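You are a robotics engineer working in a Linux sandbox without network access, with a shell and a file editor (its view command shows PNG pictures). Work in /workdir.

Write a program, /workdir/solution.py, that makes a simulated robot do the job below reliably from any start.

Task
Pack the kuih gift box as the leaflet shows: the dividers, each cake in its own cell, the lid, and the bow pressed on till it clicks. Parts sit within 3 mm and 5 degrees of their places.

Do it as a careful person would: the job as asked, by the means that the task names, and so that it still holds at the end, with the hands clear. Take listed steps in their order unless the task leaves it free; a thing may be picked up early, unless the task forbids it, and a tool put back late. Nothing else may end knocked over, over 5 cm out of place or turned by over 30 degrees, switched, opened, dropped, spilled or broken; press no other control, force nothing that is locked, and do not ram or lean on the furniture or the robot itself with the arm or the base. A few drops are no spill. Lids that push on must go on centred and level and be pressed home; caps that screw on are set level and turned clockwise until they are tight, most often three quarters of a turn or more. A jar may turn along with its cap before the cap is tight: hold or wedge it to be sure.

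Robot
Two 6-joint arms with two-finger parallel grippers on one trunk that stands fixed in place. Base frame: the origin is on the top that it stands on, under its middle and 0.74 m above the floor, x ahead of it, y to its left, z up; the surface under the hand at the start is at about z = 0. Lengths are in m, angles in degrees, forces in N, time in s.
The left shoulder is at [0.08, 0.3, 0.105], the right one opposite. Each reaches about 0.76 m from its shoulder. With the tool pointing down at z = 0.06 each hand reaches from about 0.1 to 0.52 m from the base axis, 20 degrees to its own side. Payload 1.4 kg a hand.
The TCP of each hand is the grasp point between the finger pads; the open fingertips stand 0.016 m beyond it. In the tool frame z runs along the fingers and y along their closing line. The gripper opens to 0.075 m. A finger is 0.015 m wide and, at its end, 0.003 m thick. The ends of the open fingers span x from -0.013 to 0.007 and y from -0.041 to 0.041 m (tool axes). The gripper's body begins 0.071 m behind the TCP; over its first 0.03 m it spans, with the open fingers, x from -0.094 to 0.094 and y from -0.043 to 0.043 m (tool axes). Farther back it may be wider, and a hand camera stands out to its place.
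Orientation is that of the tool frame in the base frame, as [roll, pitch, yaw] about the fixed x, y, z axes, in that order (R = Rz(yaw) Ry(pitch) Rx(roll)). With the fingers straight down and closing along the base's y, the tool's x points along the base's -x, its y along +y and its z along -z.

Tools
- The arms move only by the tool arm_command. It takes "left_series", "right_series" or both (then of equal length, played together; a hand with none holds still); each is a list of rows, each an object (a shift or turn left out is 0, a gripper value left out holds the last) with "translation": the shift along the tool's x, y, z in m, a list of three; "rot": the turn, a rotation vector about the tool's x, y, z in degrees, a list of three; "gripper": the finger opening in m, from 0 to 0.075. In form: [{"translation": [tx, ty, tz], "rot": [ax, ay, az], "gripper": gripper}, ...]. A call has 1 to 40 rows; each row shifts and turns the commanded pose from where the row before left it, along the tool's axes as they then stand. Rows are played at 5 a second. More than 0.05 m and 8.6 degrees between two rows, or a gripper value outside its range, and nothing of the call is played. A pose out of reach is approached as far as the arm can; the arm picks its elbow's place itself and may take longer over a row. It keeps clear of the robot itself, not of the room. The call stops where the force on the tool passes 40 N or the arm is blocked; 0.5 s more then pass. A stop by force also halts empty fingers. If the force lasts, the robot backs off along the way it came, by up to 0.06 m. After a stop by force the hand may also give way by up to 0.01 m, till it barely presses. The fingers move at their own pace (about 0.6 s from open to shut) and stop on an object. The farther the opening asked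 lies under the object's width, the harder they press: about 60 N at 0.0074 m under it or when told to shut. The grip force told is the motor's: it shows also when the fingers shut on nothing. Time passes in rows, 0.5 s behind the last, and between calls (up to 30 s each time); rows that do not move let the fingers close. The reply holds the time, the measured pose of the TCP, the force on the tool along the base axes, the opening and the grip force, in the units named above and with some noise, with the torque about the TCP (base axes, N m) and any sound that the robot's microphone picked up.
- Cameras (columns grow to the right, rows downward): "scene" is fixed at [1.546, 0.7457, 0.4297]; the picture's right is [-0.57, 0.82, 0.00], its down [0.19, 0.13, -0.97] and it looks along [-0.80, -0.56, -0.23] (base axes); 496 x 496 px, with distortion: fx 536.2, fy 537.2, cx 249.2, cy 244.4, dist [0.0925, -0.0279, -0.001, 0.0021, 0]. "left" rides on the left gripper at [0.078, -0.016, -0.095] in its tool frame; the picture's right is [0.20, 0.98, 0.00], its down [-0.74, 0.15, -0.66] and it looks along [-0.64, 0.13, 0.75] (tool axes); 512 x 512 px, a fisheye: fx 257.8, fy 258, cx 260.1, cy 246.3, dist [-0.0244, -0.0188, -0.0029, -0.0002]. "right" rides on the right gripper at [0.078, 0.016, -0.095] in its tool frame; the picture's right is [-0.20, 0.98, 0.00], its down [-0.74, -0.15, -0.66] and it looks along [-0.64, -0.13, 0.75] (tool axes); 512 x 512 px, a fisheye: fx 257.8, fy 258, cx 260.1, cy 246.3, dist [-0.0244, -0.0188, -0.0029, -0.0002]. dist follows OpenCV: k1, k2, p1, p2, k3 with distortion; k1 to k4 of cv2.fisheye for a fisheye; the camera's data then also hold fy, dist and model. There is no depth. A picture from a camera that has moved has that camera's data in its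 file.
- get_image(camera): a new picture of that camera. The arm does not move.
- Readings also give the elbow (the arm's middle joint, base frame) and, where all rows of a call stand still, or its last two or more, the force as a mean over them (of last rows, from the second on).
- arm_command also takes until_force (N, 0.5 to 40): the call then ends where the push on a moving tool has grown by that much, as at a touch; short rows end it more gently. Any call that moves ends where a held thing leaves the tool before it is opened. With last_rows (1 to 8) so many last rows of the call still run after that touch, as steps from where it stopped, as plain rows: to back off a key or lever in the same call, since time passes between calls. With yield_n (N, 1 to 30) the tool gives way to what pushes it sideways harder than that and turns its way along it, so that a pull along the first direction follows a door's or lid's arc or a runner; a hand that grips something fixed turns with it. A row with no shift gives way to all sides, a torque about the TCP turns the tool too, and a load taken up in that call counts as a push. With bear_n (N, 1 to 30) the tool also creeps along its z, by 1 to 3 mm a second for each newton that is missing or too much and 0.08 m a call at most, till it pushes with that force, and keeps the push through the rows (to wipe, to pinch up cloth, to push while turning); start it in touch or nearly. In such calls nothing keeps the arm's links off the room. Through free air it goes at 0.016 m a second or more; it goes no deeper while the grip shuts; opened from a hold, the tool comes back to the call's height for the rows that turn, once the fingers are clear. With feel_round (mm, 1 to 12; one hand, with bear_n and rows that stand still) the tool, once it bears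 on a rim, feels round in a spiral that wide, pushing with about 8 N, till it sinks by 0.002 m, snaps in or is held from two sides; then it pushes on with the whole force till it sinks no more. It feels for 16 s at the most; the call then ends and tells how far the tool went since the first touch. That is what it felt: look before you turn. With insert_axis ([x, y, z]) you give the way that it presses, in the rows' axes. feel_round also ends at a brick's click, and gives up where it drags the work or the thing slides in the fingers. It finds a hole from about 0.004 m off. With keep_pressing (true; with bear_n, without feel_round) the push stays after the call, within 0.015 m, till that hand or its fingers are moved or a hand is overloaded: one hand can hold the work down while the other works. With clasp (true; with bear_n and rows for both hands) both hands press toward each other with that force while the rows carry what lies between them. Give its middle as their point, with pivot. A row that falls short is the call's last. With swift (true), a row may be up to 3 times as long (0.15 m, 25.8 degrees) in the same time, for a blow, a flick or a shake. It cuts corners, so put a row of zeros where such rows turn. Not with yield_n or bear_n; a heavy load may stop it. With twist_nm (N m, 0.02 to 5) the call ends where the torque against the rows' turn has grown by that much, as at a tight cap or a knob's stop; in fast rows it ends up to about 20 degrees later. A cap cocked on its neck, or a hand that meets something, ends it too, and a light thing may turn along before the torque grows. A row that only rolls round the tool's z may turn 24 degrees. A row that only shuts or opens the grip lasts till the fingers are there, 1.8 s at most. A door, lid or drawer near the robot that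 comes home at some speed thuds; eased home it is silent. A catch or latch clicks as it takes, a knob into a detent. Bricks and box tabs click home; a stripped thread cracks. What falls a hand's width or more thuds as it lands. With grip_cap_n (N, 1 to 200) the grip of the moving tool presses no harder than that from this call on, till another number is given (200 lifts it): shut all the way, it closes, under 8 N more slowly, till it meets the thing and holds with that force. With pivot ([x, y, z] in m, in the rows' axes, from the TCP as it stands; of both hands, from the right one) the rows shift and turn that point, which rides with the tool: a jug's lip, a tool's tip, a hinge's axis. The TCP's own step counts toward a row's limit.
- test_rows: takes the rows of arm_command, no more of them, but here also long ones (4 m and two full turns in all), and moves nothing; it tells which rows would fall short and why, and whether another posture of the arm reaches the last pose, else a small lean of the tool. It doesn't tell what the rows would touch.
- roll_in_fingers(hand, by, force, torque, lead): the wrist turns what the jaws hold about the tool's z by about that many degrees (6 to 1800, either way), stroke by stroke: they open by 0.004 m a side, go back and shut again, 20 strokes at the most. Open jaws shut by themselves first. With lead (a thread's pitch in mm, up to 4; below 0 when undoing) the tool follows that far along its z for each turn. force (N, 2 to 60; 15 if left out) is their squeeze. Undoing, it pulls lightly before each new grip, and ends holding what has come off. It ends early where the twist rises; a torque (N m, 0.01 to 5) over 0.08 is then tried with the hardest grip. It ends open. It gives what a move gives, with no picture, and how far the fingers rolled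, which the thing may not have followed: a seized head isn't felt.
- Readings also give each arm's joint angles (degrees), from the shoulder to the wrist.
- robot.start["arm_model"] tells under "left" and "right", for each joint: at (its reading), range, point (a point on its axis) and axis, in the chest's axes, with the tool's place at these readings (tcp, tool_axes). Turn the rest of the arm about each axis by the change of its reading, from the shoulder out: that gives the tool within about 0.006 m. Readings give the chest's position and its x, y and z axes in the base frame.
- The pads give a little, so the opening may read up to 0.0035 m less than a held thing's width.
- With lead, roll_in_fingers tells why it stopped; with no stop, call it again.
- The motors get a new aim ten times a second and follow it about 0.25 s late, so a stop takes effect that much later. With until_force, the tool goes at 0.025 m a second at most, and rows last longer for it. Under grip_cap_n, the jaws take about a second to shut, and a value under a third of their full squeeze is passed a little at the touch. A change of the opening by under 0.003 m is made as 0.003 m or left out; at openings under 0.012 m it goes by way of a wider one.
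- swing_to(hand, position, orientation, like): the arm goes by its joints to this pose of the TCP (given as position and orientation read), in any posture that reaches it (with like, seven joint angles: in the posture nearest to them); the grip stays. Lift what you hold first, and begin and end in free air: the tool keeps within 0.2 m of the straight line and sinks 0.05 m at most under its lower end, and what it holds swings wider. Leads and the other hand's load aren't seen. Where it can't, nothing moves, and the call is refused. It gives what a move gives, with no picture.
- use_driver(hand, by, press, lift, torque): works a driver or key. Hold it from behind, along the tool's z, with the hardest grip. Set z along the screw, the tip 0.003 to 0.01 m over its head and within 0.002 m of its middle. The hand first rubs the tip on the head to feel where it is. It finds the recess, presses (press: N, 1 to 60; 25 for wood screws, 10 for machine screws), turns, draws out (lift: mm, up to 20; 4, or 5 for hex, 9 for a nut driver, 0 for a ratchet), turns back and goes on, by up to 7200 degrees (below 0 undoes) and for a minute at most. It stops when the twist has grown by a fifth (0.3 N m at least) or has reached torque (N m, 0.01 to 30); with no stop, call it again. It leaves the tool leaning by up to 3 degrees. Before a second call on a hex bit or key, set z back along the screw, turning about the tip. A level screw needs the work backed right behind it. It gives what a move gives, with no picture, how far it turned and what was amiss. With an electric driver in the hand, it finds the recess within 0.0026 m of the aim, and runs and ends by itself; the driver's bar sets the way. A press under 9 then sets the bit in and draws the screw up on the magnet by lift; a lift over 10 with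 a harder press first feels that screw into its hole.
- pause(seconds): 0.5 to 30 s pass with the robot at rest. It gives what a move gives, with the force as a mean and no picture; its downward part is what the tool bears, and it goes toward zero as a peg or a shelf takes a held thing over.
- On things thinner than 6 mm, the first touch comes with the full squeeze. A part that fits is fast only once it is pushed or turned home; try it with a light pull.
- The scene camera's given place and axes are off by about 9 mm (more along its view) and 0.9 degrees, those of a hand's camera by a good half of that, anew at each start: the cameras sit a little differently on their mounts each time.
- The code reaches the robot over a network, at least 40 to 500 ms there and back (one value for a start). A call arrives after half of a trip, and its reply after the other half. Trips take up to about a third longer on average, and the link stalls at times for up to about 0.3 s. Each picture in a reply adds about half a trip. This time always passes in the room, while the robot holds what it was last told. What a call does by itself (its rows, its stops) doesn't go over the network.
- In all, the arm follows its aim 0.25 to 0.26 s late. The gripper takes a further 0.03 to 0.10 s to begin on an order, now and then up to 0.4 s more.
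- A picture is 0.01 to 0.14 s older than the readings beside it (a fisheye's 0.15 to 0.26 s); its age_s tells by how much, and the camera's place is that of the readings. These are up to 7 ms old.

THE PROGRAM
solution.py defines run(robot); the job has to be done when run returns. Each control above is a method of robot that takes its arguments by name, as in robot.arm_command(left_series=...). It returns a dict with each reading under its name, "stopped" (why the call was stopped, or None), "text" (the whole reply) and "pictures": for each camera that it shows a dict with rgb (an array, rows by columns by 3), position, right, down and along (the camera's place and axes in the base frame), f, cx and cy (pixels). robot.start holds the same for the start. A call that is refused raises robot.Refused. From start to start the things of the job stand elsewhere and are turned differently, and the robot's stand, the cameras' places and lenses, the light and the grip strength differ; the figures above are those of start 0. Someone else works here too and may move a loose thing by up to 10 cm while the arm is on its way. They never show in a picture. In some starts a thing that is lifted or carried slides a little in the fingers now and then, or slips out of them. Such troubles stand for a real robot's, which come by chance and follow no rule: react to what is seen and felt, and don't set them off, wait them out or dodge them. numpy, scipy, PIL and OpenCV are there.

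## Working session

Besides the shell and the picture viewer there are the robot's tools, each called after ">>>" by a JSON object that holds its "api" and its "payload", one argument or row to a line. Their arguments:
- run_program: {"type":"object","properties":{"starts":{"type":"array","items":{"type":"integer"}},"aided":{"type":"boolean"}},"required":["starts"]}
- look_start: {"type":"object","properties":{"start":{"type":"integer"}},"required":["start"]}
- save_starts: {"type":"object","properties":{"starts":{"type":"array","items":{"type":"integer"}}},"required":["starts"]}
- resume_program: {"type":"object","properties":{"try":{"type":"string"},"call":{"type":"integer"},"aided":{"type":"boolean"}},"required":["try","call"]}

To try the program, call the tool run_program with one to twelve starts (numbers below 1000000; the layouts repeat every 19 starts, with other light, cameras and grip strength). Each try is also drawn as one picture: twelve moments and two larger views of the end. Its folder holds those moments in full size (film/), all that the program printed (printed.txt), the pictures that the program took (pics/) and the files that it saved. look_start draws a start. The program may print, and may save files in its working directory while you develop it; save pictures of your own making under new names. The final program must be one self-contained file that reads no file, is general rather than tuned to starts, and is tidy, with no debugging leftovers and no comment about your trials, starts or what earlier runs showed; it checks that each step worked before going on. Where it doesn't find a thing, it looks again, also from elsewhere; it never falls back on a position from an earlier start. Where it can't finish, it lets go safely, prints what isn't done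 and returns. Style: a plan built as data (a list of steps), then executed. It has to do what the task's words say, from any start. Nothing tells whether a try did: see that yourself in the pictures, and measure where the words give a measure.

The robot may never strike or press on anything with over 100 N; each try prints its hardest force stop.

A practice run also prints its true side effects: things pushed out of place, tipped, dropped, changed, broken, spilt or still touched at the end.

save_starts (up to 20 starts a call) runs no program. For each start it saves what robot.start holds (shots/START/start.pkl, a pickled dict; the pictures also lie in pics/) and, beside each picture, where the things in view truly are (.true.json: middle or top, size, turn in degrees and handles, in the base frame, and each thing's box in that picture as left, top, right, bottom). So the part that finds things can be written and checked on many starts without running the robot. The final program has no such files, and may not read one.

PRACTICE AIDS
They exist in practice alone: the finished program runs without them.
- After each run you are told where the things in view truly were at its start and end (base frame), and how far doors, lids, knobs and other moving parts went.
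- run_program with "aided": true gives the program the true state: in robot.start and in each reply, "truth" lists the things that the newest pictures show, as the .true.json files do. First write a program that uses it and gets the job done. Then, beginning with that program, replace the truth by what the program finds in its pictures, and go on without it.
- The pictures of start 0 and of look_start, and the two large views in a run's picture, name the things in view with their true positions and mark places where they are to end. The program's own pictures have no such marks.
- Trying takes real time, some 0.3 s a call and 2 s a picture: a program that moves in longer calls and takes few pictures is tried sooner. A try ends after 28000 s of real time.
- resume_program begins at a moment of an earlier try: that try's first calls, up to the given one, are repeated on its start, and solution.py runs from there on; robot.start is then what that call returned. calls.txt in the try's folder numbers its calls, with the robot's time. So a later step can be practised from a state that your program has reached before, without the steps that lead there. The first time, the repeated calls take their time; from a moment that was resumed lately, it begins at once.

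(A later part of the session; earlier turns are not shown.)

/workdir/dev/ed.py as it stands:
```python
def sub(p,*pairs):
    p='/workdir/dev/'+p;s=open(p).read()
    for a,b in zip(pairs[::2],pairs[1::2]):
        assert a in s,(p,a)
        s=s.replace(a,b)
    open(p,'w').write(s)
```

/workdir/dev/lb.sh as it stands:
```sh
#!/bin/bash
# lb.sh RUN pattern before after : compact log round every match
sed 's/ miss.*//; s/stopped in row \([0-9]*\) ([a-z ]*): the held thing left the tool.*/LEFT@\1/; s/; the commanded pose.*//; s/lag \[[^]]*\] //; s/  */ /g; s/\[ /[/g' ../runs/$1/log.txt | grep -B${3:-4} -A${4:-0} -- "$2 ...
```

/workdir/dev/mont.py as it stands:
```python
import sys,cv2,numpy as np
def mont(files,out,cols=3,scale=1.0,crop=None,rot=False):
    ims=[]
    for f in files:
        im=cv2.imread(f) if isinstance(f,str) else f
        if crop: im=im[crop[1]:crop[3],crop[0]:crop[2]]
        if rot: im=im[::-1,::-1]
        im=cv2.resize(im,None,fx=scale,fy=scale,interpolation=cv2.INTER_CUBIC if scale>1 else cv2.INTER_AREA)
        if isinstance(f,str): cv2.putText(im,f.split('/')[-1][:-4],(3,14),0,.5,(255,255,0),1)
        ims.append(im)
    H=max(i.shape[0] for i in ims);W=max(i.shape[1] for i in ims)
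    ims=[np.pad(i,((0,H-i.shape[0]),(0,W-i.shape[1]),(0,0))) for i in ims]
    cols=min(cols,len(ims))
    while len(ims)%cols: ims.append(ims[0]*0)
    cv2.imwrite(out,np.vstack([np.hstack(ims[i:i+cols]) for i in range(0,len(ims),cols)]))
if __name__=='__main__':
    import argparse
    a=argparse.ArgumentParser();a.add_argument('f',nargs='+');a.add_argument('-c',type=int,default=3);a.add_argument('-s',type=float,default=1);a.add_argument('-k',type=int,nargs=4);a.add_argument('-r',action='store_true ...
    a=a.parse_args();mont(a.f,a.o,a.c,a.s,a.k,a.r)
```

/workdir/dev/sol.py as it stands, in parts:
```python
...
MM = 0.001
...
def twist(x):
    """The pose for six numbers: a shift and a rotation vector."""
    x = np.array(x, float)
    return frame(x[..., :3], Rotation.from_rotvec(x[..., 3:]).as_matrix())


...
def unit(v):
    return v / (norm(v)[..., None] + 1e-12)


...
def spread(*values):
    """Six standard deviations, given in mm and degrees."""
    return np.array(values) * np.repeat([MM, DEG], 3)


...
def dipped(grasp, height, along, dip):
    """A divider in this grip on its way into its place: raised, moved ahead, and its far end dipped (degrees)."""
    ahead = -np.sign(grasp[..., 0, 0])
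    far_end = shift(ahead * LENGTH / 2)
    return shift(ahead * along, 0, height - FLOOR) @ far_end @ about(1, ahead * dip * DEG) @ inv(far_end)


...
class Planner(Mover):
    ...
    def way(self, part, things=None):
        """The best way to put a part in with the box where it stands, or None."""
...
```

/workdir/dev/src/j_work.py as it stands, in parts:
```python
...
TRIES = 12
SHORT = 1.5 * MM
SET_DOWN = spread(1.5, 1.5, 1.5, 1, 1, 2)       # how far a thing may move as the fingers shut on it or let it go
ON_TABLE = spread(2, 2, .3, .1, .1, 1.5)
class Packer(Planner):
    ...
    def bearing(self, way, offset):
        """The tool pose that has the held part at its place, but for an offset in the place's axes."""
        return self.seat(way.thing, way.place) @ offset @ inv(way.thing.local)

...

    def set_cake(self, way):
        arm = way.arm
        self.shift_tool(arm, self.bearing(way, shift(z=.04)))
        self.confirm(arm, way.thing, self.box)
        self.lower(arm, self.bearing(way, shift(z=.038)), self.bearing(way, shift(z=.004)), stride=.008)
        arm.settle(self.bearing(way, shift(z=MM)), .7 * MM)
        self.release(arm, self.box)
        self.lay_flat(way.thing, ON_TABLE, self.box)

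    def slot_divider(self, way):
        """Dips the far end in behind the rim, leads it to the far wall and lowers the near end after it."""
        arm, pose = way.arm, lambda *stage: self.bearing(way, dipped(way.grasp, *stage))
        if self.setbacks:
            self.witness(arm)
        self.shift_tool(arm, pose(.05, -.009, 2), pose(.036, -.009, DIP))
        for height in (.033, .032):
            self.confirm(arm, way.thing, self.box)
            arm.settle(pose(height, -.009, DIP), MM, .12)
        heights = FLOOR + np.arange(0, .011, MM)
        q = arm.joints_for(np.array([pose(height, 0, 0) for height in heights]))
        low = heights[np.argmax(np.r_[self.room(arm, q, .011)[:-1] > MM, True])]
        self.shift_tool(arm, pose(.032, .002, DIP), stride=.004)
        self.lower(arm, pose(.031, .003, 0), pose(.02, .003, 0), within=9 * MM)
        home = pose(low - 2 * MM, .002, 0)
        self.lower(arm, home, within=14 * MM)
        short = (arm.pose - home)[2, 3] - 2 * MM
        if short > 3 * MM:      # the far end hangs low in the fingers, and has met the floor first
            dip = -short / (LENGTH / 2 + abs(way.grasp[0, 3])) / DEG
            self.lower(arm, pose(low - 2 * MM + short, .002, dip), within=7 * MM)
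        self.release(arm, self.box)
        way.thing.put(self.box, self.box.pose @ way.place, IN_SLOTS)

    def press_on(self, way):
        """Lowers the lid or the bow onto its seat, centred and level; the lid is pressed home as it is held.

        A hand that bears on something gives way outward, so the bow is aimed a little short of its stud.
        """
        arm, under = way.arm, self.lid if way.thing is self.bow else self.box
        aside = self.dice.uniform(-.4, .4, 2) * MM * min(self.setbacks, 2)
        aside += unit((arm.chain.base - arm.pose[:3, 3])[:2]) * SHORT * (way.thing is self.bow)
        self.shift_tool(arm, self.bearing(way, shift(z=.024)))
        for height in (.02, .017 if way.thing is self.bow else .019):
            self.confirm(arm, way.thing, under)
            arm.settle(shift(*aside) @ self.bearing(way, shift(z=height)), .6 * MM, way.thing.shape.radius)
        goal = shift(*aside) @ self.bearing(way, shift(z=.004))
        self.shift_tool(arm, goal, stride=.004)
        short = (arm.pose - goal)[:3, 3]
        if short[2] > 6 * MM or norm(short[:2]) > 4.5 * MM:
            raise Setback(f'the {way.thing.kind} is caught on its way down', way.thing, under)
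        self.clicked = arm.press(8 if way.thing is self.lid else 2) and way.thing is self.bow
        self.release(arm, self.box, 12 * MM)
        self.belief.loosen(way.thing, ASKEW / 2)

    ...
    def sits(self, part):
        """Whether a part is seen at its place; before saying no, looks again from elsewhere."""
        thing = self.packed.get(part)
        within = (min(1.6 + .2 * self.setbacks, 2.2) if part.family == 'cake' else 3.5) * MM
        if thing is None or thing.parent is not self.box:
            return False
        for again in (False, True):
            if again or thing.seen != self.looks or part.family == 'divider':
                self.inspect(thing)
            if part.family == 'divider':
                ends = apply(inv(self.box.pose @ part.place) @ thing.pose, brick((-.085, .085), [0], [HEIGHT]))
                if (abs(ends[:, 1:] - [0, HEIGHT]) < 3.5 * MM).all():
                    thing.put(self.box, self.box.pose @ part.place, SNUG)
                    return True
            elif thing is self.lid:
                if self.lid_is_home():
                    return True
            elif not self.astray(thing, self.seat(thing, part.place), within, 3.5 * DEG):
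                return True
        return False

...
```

```bash
cd /workdir/dev; cat > p_.py <<'EOF'
from ed import sub
sub('src/j_work.py','''                if (abs(ends[:, 1:] - [0, HEIGHT]) < 3.5 * MM).all():''','''                if abs(ends[:, 1]).max() < 4 * MM and ends[:, 2].max() < HEIGHT + 8 * MM:''')
EOF
python3 p_.py; python3 build.py; grep -n "^look\|SETBACK\|STEP\|SITS\|WAY" ../runs/100_start160/log.txt | sed -n '10,50p' | cut -c1-150;  ./lb.sh 100_start160 "SETBACK" 7 0 | head -42
```

```text
23:look 8 right   
25:look 9 right   
27:look 10 right   
30:STEP draw far dividers within reach
35:STEP stand the box for the dividers
38:STEP put in the yellow divider of picture 2
39:WAY yellow divider left 0.5 tilt 20 at [49.9 -0.  28. ]
42:look 11 left yd:53,78/250/1279/89  
44:look 12 left yd:60,72/230/1791/93  
49:look 13 left yd:84,93/86/871/110  inhand [-38.4   0.   42.1 177.2  -0.1 -31.7]
52:look 14 left yd:100,100/88/901/108 box:76,89/705/15699/133  inhand [-38.9   0.1  41.8 177.2  -0.  -31.7]
54:look 15 left yd:97,97/86/894/108 box:80,92/585/15459/134  inhand [-39.    0.1  41.7 177.2  -0.  -31.6]
58:look 16 left yd:100,100/88/903/107 box:68,87/620/14913/137  inhand [-39.    0.1  41.7 177.2  -0.  -31.6]
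61:SETBACK the yellow divider is caught on its way down
64:WAY yellow divider left 0.2 tilt 20 at [51.   0.1 25.6]
67:look 17 left yd:100,97/86/900/108 box:77,91/715/15757/134  inhand [-39.    0.1  41.6 177.2  -0.  -31.6]
69:look 18 right yd:86,65/82/416/101  
72:look 19 left yd:97,100/86/897/107 box:71,85/615/14495/137  inhand [-39.    0.1  41.9 177.1  -0.  -31.8]
74:look 20 left yd:100,100/88/896/108 box:77,92/595/15423/136  inhand [-39.    0.1  41.9 177.1  -0.  -31.8]
77:SETBACK the yellow divider is caught on its way down
80:WAY yellow divider left 0.2 tilt 20 at [51.1  0.1 25.7]
82:look 21 left yd:97,100/88/905/107 box:72,87/665/15093/137  inhand [-39.    0.1  41.9 177.1  -0.  -31.7]
84:look 22 right yd:74,91/156/862/100  
87:look 23 left yd:100,100/86/900/108 box:80,90/585/15355/136  inhand [-38.9   0.2  42.4 177.   -0.1 -32.2]
89:look 24 left yd:100,97/86/899/108 box:67,84/620/14873/137  inhand [-38.9   0.2  42.4 177.   -0.1 -32.3]
92:SETBACK the yellow divider is caught on its way down
95:WAY yellow divider left 0.2 tilt 21 at [51.4  0.1 26. ]
97:look 25 left yd:100,100/86/901/108 box:72,87/690/15189/136  inhand [-38.9   0.2  42.4 177.   -0.1 -32.3]
99:look 26 right yd:80,94/184/1128/102  
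102:look 27 left yd:97,100/88/897/108 box:79,92/590/15522/135  inhand [-38.9   0.3  42.7 177.   -0.1 -32.5]
104:look 28 left yd:100,97/86/912/107 box:77,87/605/15802/135  inhand [-38.9   0.3  42.7 177.   -0.1 -32.5]
107:SETBACK the yellow divider is caught on its way down
110:WAY yellow divider left 0.2 tilt 21 at [51.5  0.2 26.1]
112:look 29 left yd:100,100/86/898/109 box:73,86/720/15086/136  inhand [-38.9   0.3  42.7 177.   -0.1 -32.5]
114:look 30 right yd:0,16/62/174/24  
117:look 31 left yd:100,100/88/897/108 box:73,85/605/14367/138  inhand [-38.9   0.3  42.7 177.   -0.1 -32.5]
119:look 32 left yd:100,97/84/902/108 box:68,86/620/15196/136  inhand [-38.9   0.3  42.7 177.   -0.1 -32.5]
123:SETBACK the yellow divider is caught on its way down
126:WAY yellow divider left 0.2 tilt 21 at [51.5  0.2 26.1]
128:look 33 left yd:97,100/86/902/108 box:77,92/700/15692/136  inhand [-38.9   0.3  42.7 177.   -0.1 -32.5]
130:look 34 right yd:78,87/156/860/100  
look 15 left yd:97,97/86/894/108 box:80,92/585/15459/134 inhand [-39. 0.1 41.7 177.2 -0. -31.6]
 40 t71 l 3 p [307.3 271.1 67.9] F [0.6 -0.8 1.1] w2.1 g50.3 
 41 t72 l 3 p [306.7 271.1 69. ] F [0.6 -0.4 -1.9] w2.1 g49.9 
 42 t74 l 3 p [307.1 270.5 69.4] F [0. 0.2 -0.6] w2.1 g50.1 
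look 16 left yd:100,100/88/903/107 box:68,87/620/14913/137 inhand [-39. 0.1 41.7 177.2 -0. -31.6]
 44 t76 l 6 p [312.3 277.2 67.6] F [-2.4 -0.4 -0.1] w2.1 g49.5 
 45 t79 l 11 p [311.4 276.6 56.6] F [1.3 -1.3 12.2] w2.1 g50.2 
SETBACK the yellow divider is caught on its way down
--
 53 t98 r 22 p [212.8 -425.6 316.1] F [0.8 0.1 1.2] w75.0 g0.0 
 54 t100 l 5 p [307.4 269.9 72.1] F [2.5 -1.4 0.1] w2.1 g50.1 
look 19 left yd:97,100/86/897/107 box:71,85/615/14495/137 inhand [-39. 0.1 41.9 177.1 -0. -31.8]
 56 t102 l 3 p [307.4 270.3 69.8] F [0.2 0. 1. ] w2.1 g50.4 
look 20 left yd:100,100/88/896/108 box:77,92/595/15423/136 inhand [-39. 0.1 41.9 177.1 -0. -31.8]
 58 t104 l 5 p [313.1 276.7 68.4] F [-2. -1.5 -0.9] w2.1 g49.0 
 59 t107 l 11 p [311.8 275.7 56.8] F [1.4 0.1 11.5] w2.1 g49.8 
SETBACK the yellow divider is caught on its way down
--
 66 t124 r 23 p [211.9 -421.6 316. ] F [1.1 0.5 0.2] w75.0 g0.1 
 67 t126 l 5 p [307.7 269.7 72.6] F [-1.4 0.6 0.2] w2.1 g50.0 
look 23 left yd:100,100/86/900/108 box:80,90/585/15355/136 inhand [-38.9 0.2 42.4 177. -0.1 -32.2]
 69 t128 l 3 p [307.6 270. 70.7] F [-0.4 -0.6 1.2] w2.1 g50.2 
look 24 left yd:100,97/86/899/108 box:67,84/620/14873/137 inhand [-38.9 0.2 42.4 177. -0.1 -32.3]
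 71 t130 l 5 p [312.5 277.5 68.7] F [-1.7 -1.5 0.1] w2.1 g50.1 
 72 t133 l 11 p [311.1 276.1 56.8] F [-0.3 0.6 11.3] w2.1 g49.9 
SETBACK the yellow divider is caught on its way down
--
 79 t151 r 24 p [212.7 -422. 316.6] F [1.3 0.4 2.2] w75.0 g0.0 
 80 t153 l 5 p [308.1 270. 73.4] F [0.2 -1.4 0.2] w2.1 g49.6 
look 27 left yd:97,100/88/897/108 box:79,92/590/15522/135 inhand [-38.9 0.3 42.7 177. -0.1 -32.5]
 82 t155 l 3 p [307.9 269.8 70.3] F [0.5 -0.5 0.9] w2.1 g50.0 
look 28 left yd:100,97/86/912/107 box:77,87/605/15802/135 inhand [-38.9 0.3 42.7 177. -0.1 -32.5]
 84 t157 l 6 p [312.3 277.6 67.7] F [-1.1 -0.8 -0.5] w2.1 g49.5 
 85 t160 l 11 p [311.7 275.8 57. ] F [-0.5 0. 11.5] w2.1 g49.8 
SETBACK the yellow divider is caught on its way down
--
 93 t178 l 5 p [306.4 269.1 74. ] F [-0.1 -0.7 -0.3] w2.1 g49.7 
look 31 left yd:100,100/88/897/108 box:73,85/605/14367/138 inhand [-38.9 0.3 42.7 177. -0.1 -32.5]
 95 t181 l 3 p [307.4 270.2 71. ] F [-0.5 -1.3 1.5] w2.1 g49.7 
look 32 left yd:100,97/84/902/108 box:68,86/620/15196/136 inhand [-38.9 0.3 42.7 177. -0.1 -32.5]
 97 t183 l 3 p [307.8 270. 69.3] F [-0.3 -0.3 1.8] w2.1 g50.0 
 98 t184 l 5 p [312.7 277.5 68.2] F [-1.7 0.3 -0.7] w2.1 g50.1 
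```

```bash
cd /workdir/dev; python3 mont.py ../runs/100_start160/L016.jpg ../runs/100_start160/L022.jpg -c 2 -s .8; python3 dv.py 100_start160 4 | cut -c1-170
```

```text
L15 est [ -8.4 -29.2  34. ] true-est [ 2.3  1.6 -1. ] yaw est -0.1 true -1 tilt est 4.5 4 [0.035, 0.069] box [0.319, 0.327] -128.0
L16 est [ -7.9 -29.9  32. ] true-est [ 1.8  2.2 -1. ] yaw est 0.0 true -1 tilt est 4.5 4 [0.032, 0.067] box [0.319, 0.327] -128.0
Setback: the yellow divider is caught on its way down
L19 est [ -8.  -30.6  34.4] true-est [ 1.   0.9 -1.4] yaw est -0.1 true -1 tilt est 4.7 4 [0.035, 0.069] box [0.319, 0.328] -128.0
L20 est [ -7.9 -30.   32.2] true-est [ 1.5  1.  -1.2] yaw est 0.2 true 0 tilt est 4.6 4 [0.033, 0.067] box [0.319, 0.328] -128.0
Setback: the yellow divider is caught on its way down
L23 est [ -7.7 -30.7  35. ] true-est [ 0.7  0.9 -1. ] yaw est -0.1 true -1 tilt est 4.3 4 [0.037, 0.07] box [0.319, 0.328] -128.0
L24 est [ -7.6 -30.4  32.9] true-est [ 0.5  0.6 -0.9] yaw est -0.0 true -1 tilt est 4.3 4 [0.035, 0.068] box [0.319, 0.328] -128.0
Setback: the yellow divider is caught on its way down
L27 est [ -7.1 -30.7  35.6] true-est [ 0.2  1.  -0.6] yaw est -0.3 true -1 tilt est 4.4 4 [0.038, 0.071] box [0.32, 0.328] -128.0
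L28 est [ -7.5 -30.7  32.1] true-est [ 0.5  1.  -0.1] yaw est -0.2 true -1 tilt est 4.5 4 [0.034, 0.067] box [0.32, 0.328] -128.0
Setback: the yellow divider is caught on its way down
L31 est [ -8.9 -29.8  36.2] true-est [ 1.2  0.9 -1.2] yaw est -0.1 true -1 tilt est 4.4 4 [0.038, 0.071] box [0.32, 0.328] -128.0
L32 est [ -7.6 -30.   33.1] true-est [-0.1  1.1 -0.1] yaw est -0.1 true -1 tilt est 4.2 4 [0.035, 0.068] box [0.32, 0.328] -128.0
Setback: the yellow divider is caught on its way down
L35 est [ -7.5 -30.6  34.6] true-est [-0.1  1.6 -0.6] yaw est -0.1 true -1 tilt est 4.5 4 [0.036, 0.07] box [0.32, 0.328] -128.0
L36 est [ -7.  -30.5  31.9] true-est [ 0.6  1.4 -0.9] yaw est 0.1 true 0 tilt est 4.6 4 [0.033, 0.067] box [0.32, 0.328] -128.0
Setback: the yellow divider is caught on its way down
L39 est [ -7.2 -30.5  34.6] true-est [ 0.1  0.8 -0.6] yaw est -0.0 true -1 tilt est 4.1 4 [0.037, 0.07] box [0.32, 0.328] -128.0
L40 est [ -7.9 -30.   31.3] true-est [ 1.   1.7 -0.3] yaw est -0.0 true -1 tilt est 4.5 4 [0.033, 0.067] box [0.32, 0.328] -128.0
```

View /workdir/dev/v.png

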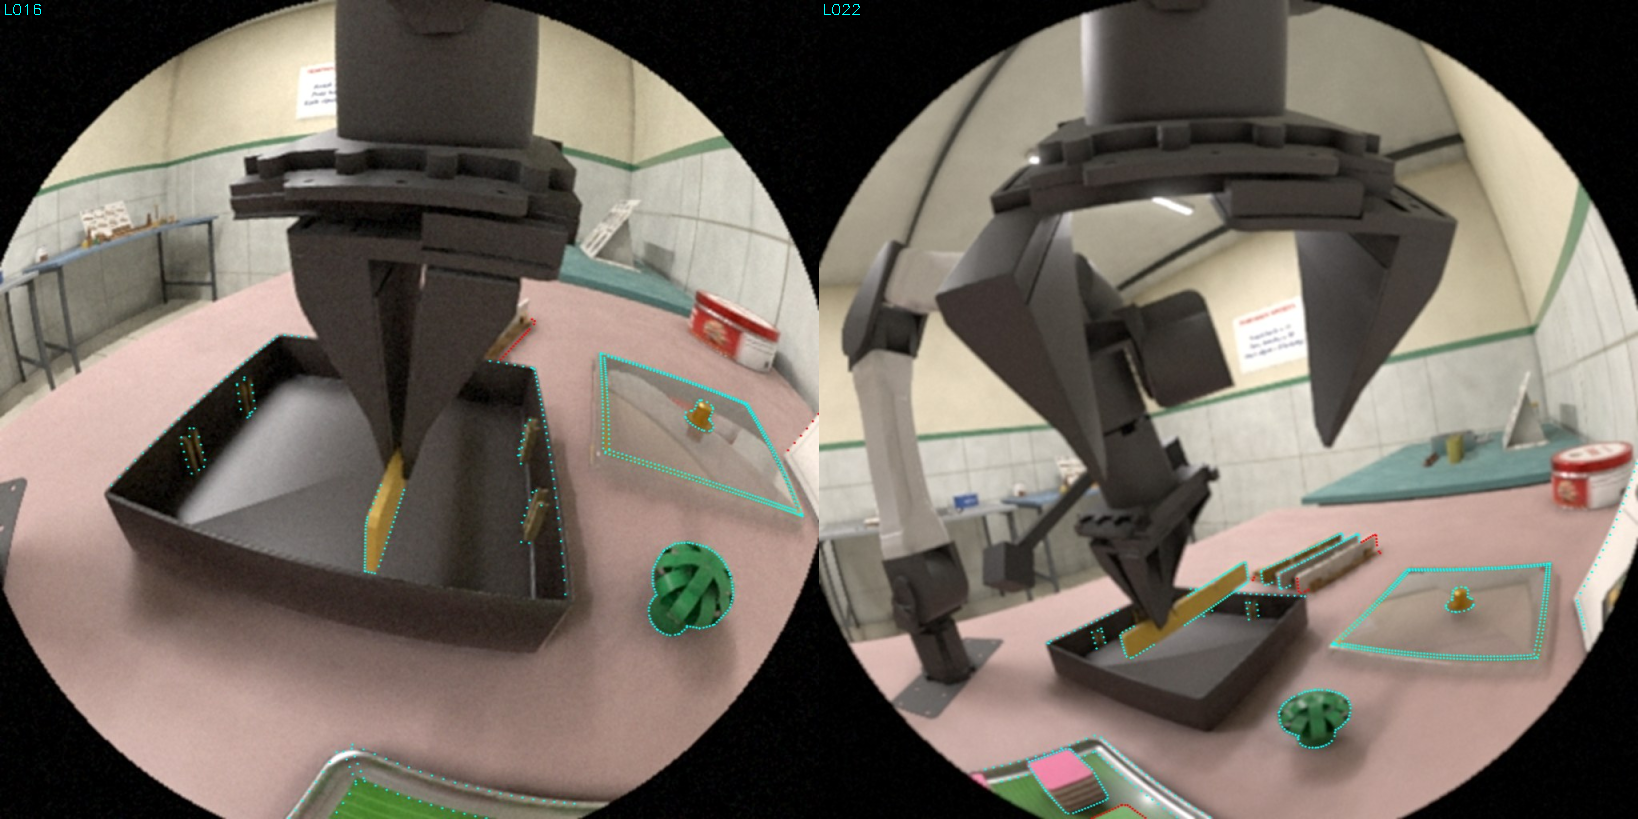

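```bash
cd /workdir/dev; sed -n 1,304p src/c_seeing.py | sed -n '25,304p'; grep -n "def draw" -A22 dbg.py
```

```text
class View:
    """A fisheye picture, balanced on the table's colour. Points are given in the camera's axes."""

    def __init__(self, picture, pose, balance):
        self.focus = np.array([picture['f'], picture['fy']])
        self.centre, self.bend = np.array([picture['cx'], picture['cy']]), np.r_[picture['dist'][::-1], 1]
        rgb = picture['rgb'].astype(np.float32)
        self.pixels = np.dstack(np.meshgrid(*map(np.arange, rgb.shape[1::-1])))
        self.lit = (norm(self.pixels - self.centre) < 262).astype(np.uint8)
        self.clear = self.lit.copy()
        self.balance = self.table_colour(rgb[::4, ::4], pose, balance)
        self.image = rgb * (PALETTE[0] / self.balance).astype(np.float32)

    def table_colour(self, rgb, pose, known):
        rays = self.rays(self.pixels[::4, ::4]) @ pose[:3, :3].T
        red, green, blue = np.moveaxis(rgb + 1, -1, 0)
        pink = ((rays[..., 2] < -pose[2, 3]) & (green > 50) & (red > 1.06 * green) & (red < 1.5 * green)
                & (red * blue > 1.02 * green ** 2) & (blue < 1.15 * green))
        if pink.sum() < 100:
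            return known
        return np.median(rgb[pink & (green >= np.median(green[pink]))], axis=0)

    def project(self, points):
        r = np.hypot(points[..., 0], points[..., 1]) + 1e-12
        angle = np.arctan2(r, points[..., 2])
        scale = angle * np.polyval(self.bend, np.minimum(angle, 1.3) ** 2) / r
        return points[..., :2] * scale[..., None] * self.focus + self.centre

    def rays(self, pixels):
        xy = (pixels - self.centre) / self.focus
        angle = r = norm(xy)[..., None] + 1e-12
        for _ in range(6):
            angle = r / np.polyval(self.bend, np.minimum(angle, 1.3) ** 2)
        return np.concatenate([xy * np.sin(angle) / r, np.cos(angle)], -1)

    @staticmethod
    def sample(image, pixels, how=cv2.INTER_LINEAR):
        count = pixels.size // 2
        spots = np.zeros((count // 512 + 1, 512, 2), np.float32)
        spots.reshape(-1, 2)[:count] = pixels.reshape(-1, 2)
        values = cv2.remap(image, spots, None, how).reshape((-1,) + image.shape[2:])
        return values[:count].reshape(pixels.shape[:-1] + image.shape[2:])

    def sees(self, pixels):
        return self.sample(self.clear, pixels, cv2.INTER_NEAREST) > 0

    def cover(self, shape, pose, margin=3):
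        """Marks the pixels as hidden that a shape stands in front of."""
        t = np.linspace(0, 1, 16)[:, None, None]
        for k in range(len(shape.stuff)):
            edges = shape.edges[shape.owners == k]
            points = apply(pose, (edges[:, 0] * (1 - t) + edges[:, 1] * t).reshape(-1, 3))
            points = points[points[:, 2] > .05 * norm(points)]
            if len(points):
                hull = cv2.convexHull(self.project(points).round().astype(np.int32))
                cv2.fillConvexPoly(self.clear, hull, 0)
                cv2.polylines(self.clear, [hull], True, 0, 2 * margin)

    def soft(self):
        return cv2.GaussianBlur(self.image, None, 1.5)

    def slopes(self):
        """By what part each colour changes from pixel to pixel, rightward and downward."""
        image = np.log(cv2.GaussianBlur(self.image, None, .8) + 20)
        return cv2.Sobel(image, -1, 1, 0) / 8, cv2.Sobel(image, -1, 0, 1) / 8

    def tints(self):
        """For each tint a picture that tells how much each pixel has it, from 0 to 1."""
        image = cv2.GaussianBlur(self.image, None, .7)
        red, green, blue = np.moveaxis(np.log(image + 8), -1, 0)
        warm, cool, light = red - green - .08, blue - green + .06, image.mean(-1)
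        hue, strength = np.arctan2(cool, warm) / DEG, np.hypot(warm, cool)
        tints = {name: (hue > low) & (hue < high) & (strength > least) for name, (low, high, least) in HUES.items()}
        tints.update(table=(warm > .065) & (warm < .32) & (abs(cool + .03) < .14) & (light > 60),
                     dark=(light < 70) & (strength < .35), pale=(warm < .07) & (strength < .38) & (light > 55),
                     bright=np.clip(image[..., 1] / cv2.blur(image[..., 1], (25, 25)) - .8, 0, .5) * 2,
                     gilt=np.clip((cv2.medianBlur(cool, 5) + cv2.blur(cool, (15, 15))) / 2 - cool - .02, 0, .08) / .08)
        tints['glare'] = (light > 165) & (strength < .33) & ((warm < .065) | (abs(cool + .03) > .07))
        tints['paper'] = tints['pale'] & (light > .7 * cv2.dilate(light, np.ones((31, 31))))
        return {name: cv2.GaussianBlur(tint.astype(np.float32), None, .8) for name, tint in tints.items()}

    def spot(self, look, camera, free, places, count):
        """The likeliest poses of a thing with this look at the given places, judged by the free pixels."""
        period, rows = look
        free = free.astype(np.float32)

        def rate(poses, tint, wanted, points):
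            pixels = self.project(apply(inv(camera) @ poses, np.array(points) * MM))
            seen, has = self.sample(free, pixels), self.sample(self.tints[tint], pixels)
            return ((seen * (has if wanted else 1 - has)).mean(-1) + .05) / (seen.mean(-1) + .25)

        poses = flat(*places.T, np.arctan2(*(camera[:2, 3] - places).T[::-1]))
        poses = poses[rate(poses, *rows[0]) > .45]
        if period == 360:
            poses = poses[np.argsort(norm(poses[:, :3, 3] - camera[:3, 3]))[:1500]]
        turns = about(2, np.arange(0, period or 1, 6) * DEG)
        scores = np.ones((len(turns), len(poses)))
        for done, row in enumerate(rows, 1):
            alive = np.nonzero(scores > .3 ** done * .5)
            scores[alive] *= rate(poses[alive[1]] @ turns[alive[0]], *row)
            scores[scores < .45 ** len(rows)] = 0
        found, apart = [], max(norm(np.array(rows[1][2])[:, :2]).mean() * MM / 2, .03)
        while len(found) < count and scores.size and scores.max() > 0:
            turn, place = np.unravel_index(scores.argmax(), scores.shape)
            found.append((poses[place] @ turns[turn], scores.max() ** (1 / len(rows))))
            scores[:, norm(poses[:, :3, 3] - poses[place, :3, 3]) < apart] = 0
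        return found

    def agreement(self, shape, pose, scene):
        """How many pixels of a shape should show, and the share of them that have its tints or are washed out."""
        corners = self.project(apply(pose, np.concatenate(shape.corners))).clip(0, 511)
        low, size = corners.min(0), np.ptp(corners, axis=0) + 1e-6
        pixels = low + size * np.random.default_rng(0).random((1200, 2))
        pixels = pixels[self.sees(pixels)]
        rays = self.rays(pixels)
        depth, stuff = first_hit([(shape, pose)], rays)
        shows = np.isfinite(depth)
        shows[shows] = depth[shows] < first_hit(scene, rays[shows])[0]
        has, count = 0., 0
        for name, (tint, usual) in TINT_OF.items():
            spots = pixels[shows & (stuff == STUFF.index(name))]
            if len(spots):
                tinted, washed = (self.sample(self.tints[which], spots) for which in (tint, 'glare'))
                has += np.maximum(tinted / usual, washed).sum()
                count += len(spots)
        return count * size.prod() / 1200, has / max(count, 1)


def first_hit(scene, rays):
    """Distance and stuff of what each camera ray meets first in a scene: a list of (shape, pose)."""
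    depth, stuff = np.full(len(rays), np.inf), np.full(len(rays), STUFF.index('far'))
    for shape, pose in scene:
        far, met = shape.hit(-pose[:3, 3] @ pose[:3, :3], rays @ pose[:3, :3])
        depth, stuff = np.minimum(depth, far), np.where(far < depth, met, stuff)
    return depth, stuff


class Outline:
    """Points along the visible outline of a shape, with the colour step to be expected across each."""

    def __init__(self, view, shape, pose, scene):
        eye = -pose[:3, 3] @ pose[:3, :3]
        facing = np.einsum('nkj,nj->nk', shape.edges[:, 2:], eye - shape.edges[:, 0])
        rim = (facing[:, 0] * facing[:, 1] < 0) & shape.traced[shape.owners]
        edges, owners = shape.edges[rim], shape.owners[rim]
        lengths = norm(view.project(apply(pose, edges[:, 1])) - view.project(apply(pose, edges[:, 0])))
        ends = np.cumsum(np.minimum(lengths, 300))
        gap = np.clip(ends[-1] / 400, 2, 5)
        steps = np.interp(np.arange(.5 * gap, ends[-1] + gap / 2, gap), np.r_[0, ends], np.arange(len(ends) + 1))
        index = np.minimum(steps.astype(int), len(ends) - 1)
        a, b, n1, n2 = np.moveaxis(edges[index], 1, 0)
        points = a + (b - a) * (steps - index)[:, None]
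        out = unit(np.cross(b - a, points - eye))
        out *= np.sign((out * (n1 + n2)).sum(1))[:, None]
        far = norm(points - eye)
        on, beside = apply(pose, points), apply(pose, points + out * far[:, None] * 1.5 / view.focus[0])
        depth, back = first_hit([(shape, pose), *scene], unit(np.r_[on, beside]))
        stuff, back = shape.stuff[owners[index]], back[len(on):]
        face = np.where(facing[rim][index, :1] > 0, n1, n2)
        mirrors = (stuff == STUFF.index('card')) & (face[:, 2] < .5) & ((face * (eye - points)).sum(1) < .6 * far)
        keep = (view.sees(view.project(on)) & (depth[:len(on)] > far - .8 * MM) & ~mirrors
                & (depth[len(on):] > far - 4 * MM) & (PLAINNESS[stuff, back] > 0))
        self.view, self.gap = view, gap
        self.points, self.along, self.out = points[keep], unit(b - a)[keep], out[keep]
        self.stuff, self.back = stuff[keep], back[keep]
        self.contrast = CONTRAST[self.stuff, self.back]

    def pixels(self, pose):
        """Where the points lie in the picture, and their outward normals there."""
        at, ahead, outside = (self.view.project(apply(pose, self.points + 1e-4 * step))
                              for step in (0, self.along, self.out))
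        normal = unit((ahead - at)[..., ::-1] * [1, -1])
        return at, normal * np.sign(((outside - at) * normal).sum(-1, keepdims=True))

    def score(self, poses, width, most=70):
        """How well the colours on both sides of the outline agree, for each of a stack of poses."""
        pick = slice(None, None, len(self.points) // most + 1)
        normal = self.pixels(poses[0])[1][pick]
        at = self.view.project(apply(poses, self.points[pick]))
        inside, outside = at - width * normal, at + width * normal
        step = self.view.sample(self.view.soft, inside) - self.view.sample(self.view.soft, outside)
        step = np.clip((step * self.contrast[pick]).sum(-1), -.3, .7) / .7
        return np.where(self.view.sees(inside) & self.view.sees(outside), step, .15).mean(-1)

    def crispness(self, pose):
        """The part of the outline along which there runs an edge, of whatever colours."""
        at, normal = self.pixels(pose)
        along, offsets = normal[:, None, ::-1] * [1, -1], np.arange(-4, 5) / 2
        line = at[:, None] + offsets[:, None] * normal[:, None]
        slopes = np.stack([sum(self.view.sample(image, line + k * along) for k in (-1.5, 0, 1.5)) / 3
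                           for image in self.view.slopes], -1)
        across, askew = (norm((slopes * way[:, :, None]).sum(-1)) for way in (normal[:, None], along))
        height = summit(across, offsets[1:-1], 1, (across > 1.5 * askew)[:, 1:-1])[1]
        return np.clip(height / .02 - 1, 0, 1).mean()

    def seek(self, pose, reach):
        """For each point the likeliest edge within reach pixels: (place, normal, trust).

        Colour tells which edge it is; brightness, which the camera keeps sharper, tells just where it lies.
        """
        at, normal = self.pixels(pose)
        offsets = np.arange(-2 * reach - 8, 2 * reach + 9) / 2
        line = at[:, None] + offsets[:, None] * normal[:, None]
        along = normal[:, None, ::-1] * [1, -1]
        colours = sum(self.view.sample(self.view.image, line + k * along) for k in (-1, 0, 1)) / 3
        colours[~self.view.sees(line)] = np.nan
        slopes = (colours[:, :-6] + 2 * colours[:, 1:-5] + colours[:, 2:-4]
                  - colours[:, 4:-2] - 2 * colours[:, 5:-1] - colours[:, 6:]) / 4
        offsets = offsets[4:-4]
        near = np.exp(-(offsets / reach) ** 2) * (abs(offsets) <= reach)
        rough, height = summit(np.einsum('nsc,nc->ns', slopes, self.contrast), offsets, .5, near)
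        step = (PALETTE[self.stuff] - PALETTE[self.back]) @ LUMA
        light = np.sign(step[:, None]) * (slopes @ LUMA)
        fine, sharp = summit(light, offsets, 60, np.exp(-((offsets - rough[:, None]) / 2) ** 2))
        offset = np.where((abs(step) > 40) & (sharp > 20) & (abs(fine - rough) < 2.8), fine, rough)
        return at + offset[:, None] * normal, normal, np.clip((height - .05) / .15, 0, 1)


def summit(curves, places, most, liking):
    """The place and the height of each curve's best peak; heights count up to a limit, and as they are liked."""
    before, middle, after = curves[:, :-2], curves[:, 1:-1], curves[:, 2:]
    peaks = np.where((middle >= before) & (middle > after) & (liking > 0), middle, 0)
    best = (np.clip(peaks, 0, most) * liking).argmax(1)
    a, b, c, peak = (np.nan_to_num(v[np.arange(len(best)), best]) for v in (before, middle, after, peaks))
    return places[best] + .5 * np.clip((a - c) / np.minimum(2 * (a - 2 * b + c), -1e-6), -.5, .5), peak


class Match:
    """A shape's pose in a view, found from a guess with this covariance (as a twist in the shape's axes).

    The fit begins at the start, a twist from the guess, or else where a search has ended.
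    offset is the twist from the guess, weight its information matrix, share the part of the outline that is seen
    in the expected colours, and crisp the part that is seen at all.
    """

    def __init__(self, view, shape, guess, doubt, scene, start=None):
        self.offset, self.weight = np.zeros(6) if start is None else start, np.zeros((6, 6))
        self.share = self.crisp = self.length = 0.
        trace = lambda: Outline(view, shape, guess @ twist(self.offset), scene)
        outline, prior = trace(), np.linalg.inv(doubt)
        if len(outline.points) < 12:
            return
        if start is None:
            self.search(outline, guess, doubt)
        for reach in (5, 4, 3, 2, 2):
            if reach in (5, 3):
                outline = trace()
            if len(outline.points) < 12:
                return
            edge, normal, trust = outline.seek(guess @ twist(self.offset), reach)
            poses = guess @ twist(self.offset + 1e-6 * np.eye(7, 6, -1))
            misses = ((view.project(apply(poses, outline.points)) - edge) * normal).sum(-1)
            miss, J, step = misses[0], (misses[1:] - misses[0]).T / 1e-6, np.zeros(6)
            for width in np.array([3, 2, 1.5, 1, 1, 1]) * max(reach / 4, .7):
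                w = trust / (1 + ((miss + J @ step) / width) ** 2) ** 2 * outline.gap / 10
                self.weight = J.T @ (J * w[:, None])
                step = -np.linalg.solve(self.weight + prior, J.T @ (w * miss) + prior @ self.offset)
            self.offset = self.offset + step
        self.share = np.average(trust * (abs(miss + J @ step) < 1.2), weights=PLAINNESS[outline.stuff, outline.back])
        self.crisp, self.length = outline.crispness(guess @ twist(self.offset)), len(miss) * outline.gap
        self.pull = prior @ self.offset + self.weight @ self.offset

    def search(self, outline, guess, doubt):
        """Narrows a wide guess down by drawing poses and keeping those that fit the picture best."""
        draws, prior, cloud = np.random.default_rng(0), np.linalg.inv(doubt), doubt
        for _ in range(5):
            offsets = self.offset + draws.normal(size=(500, 6)) @ np.linalg.cholesky(cloud).T * 1.3
            offsets[0] = self.offset
            poses = guess @ twist(offsets)
            scatter = norm(outline.view.project(apply(poses[:40], outline.points[::5])).std(0)).mean()
            if scatter < 1.8:
                return
            score = outline.score(poses, np.clip(scatter / 5, 1.5, 4))
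            best = offsets[np.argsort(.008 * (offsets @ prior * offsets).sum(1) - score)[:15]]
            self.offset = best[:3].mean(0) if scatter < 4 else best[0]
            cloud = .7 * np.cov(best.T) + .1 * cloud
4:def draw(W,a,S,scale=2):
5-    v=a.view;im=cv2.resize((255*np.clip(v.image[...,::-1]/255.,0,1)**.8).astype(np.uint8),None,fx=scale,fy=scale,interpolation=cv2.INTER_CUBIC)
6-    for t in W.found():
7-        pose=S.inv(a.camera.pose)@t.pose;o=S.Outline(v,t.shape,pose,a.scene(W.found(t)))
8-        for p in v.project(S.apply(pose,o.points)):
9-            cv2.circle(im,tuple(int(x) for x in np.round(((p+.5)*scale-.5)*16)),12,(255,255,0) if t.seen==W.looks else (0,0,255),-1,cv2.LINE_AA,4)
10-    return im[::-1,::-1].copy()
11-class Brief:
12-    def __init__(s,m):s.crisp,s.share,s.length,s.area,s.agrees=m.crisp,m.share,m.length,m.area,m.agrees
```

```bash
cd /workdir/dev; cat > p_.py <<'EOF'
from ed import sub
sub('src/j_work.py','''        aside = self.dice.uniform(-.4, .4, 2) * MM * min(self.setbacks, 2)
        aside += unit((arm.chain.base - arm.pose[:3, 3])[:2]) * SHORT * (way.thing is self.bow)
''','''        inward = unit((arm.chain.base - arm.pose[:3, 3])[:2]) * (way.thing is self.bow)
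        aside = 1.5 * MM * inward + self.scatter(.8, .8, 0, 0, 0, 0)[:2, 3]
''','''SHORT = 1.5 * MM
''','',
'''        arm, pose = way.arm, lambda *stage: self.bearing(way, dipped(way.grasp, *stage))
''','''        arm, aside = way.arm, self.scatter(0, 1.8, 0, 0, 0, .8)
        pose = lambda *stage: self.bearing(way, aside @ dipped(way.grasp, *stage))
''',
'''    def set_cake(self, way):''','''    def scatter(self, *most):
        """A small random offset after a setback (mm and degrees at most), as the same aim would miss alike."""
        return twist(self.dice.uniform(-1, 1, 6) * spread(*most) * min(self.setbacks, 2) / 2)

    def set_cake(self, way):''')
EOF
python3 p_.py; python3 build.py; cp sol.py /tmp/sol_new.py; cp ../runs/101_start161/solution.py /tmp/x.py; python3 rl.py 101_start161 28 10 16 | cut -c1-180; python3 mont.py /tmp/rp/L013.jpg /tmp/rp/L015.jpg -c 2 -s .7
```

```text
Setback: the box is not seen
end 
CK 28 22
STEP press the lid on
WAY lid left 1.4 tilt 38 at [ 3.7 -3.7 36.8]
look 10 left lid:91,98/1704/4209/138   | lid [556.9 -36.9  13.3] t0 y-179 m0.91
look 11 left lid:91,98/1800/7404/117   | lid [556.9 -36.8  13.2] t0 y-179 m0.89
look 12 left lid:88,97/1745/7717/122  inhand [ 19.6   0.   32.9 146.  -60.4 -50.1] | lid [541.3 -22.7  53.2] t2 y-179 m0.89
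look 13 left lid:80,93/1750/7566/121 box:50,70/1155/11258/91  inhand [ 19.7   0.   32.8 146.  -60.4 -50.1] | lid [554.6 211.6  84.8] t1 y-110 m0.88
look 14 left lid:77,93/1750/7719/121 box:20,45/1170/12863/50  inhand [ 19.7   0.1  32.8 146.  -60.4 -50.1] | lid [554.9 214.5  62.6] t0 y-110 m0.87
look 15 left lid:78,94/1725/7644/118 box:18,43/1195/13278/46  inhand [ 19.7   0.   32.8 146.  -60.4 -50.1] | lid [556.7 214.2  59.4] t0 y-110 m0.87
SETBACK the box is not seen
look 16 right box:52,77/507/7229/132   | box [556.4 214.5  13.8] t0 y-110 m0.81
```

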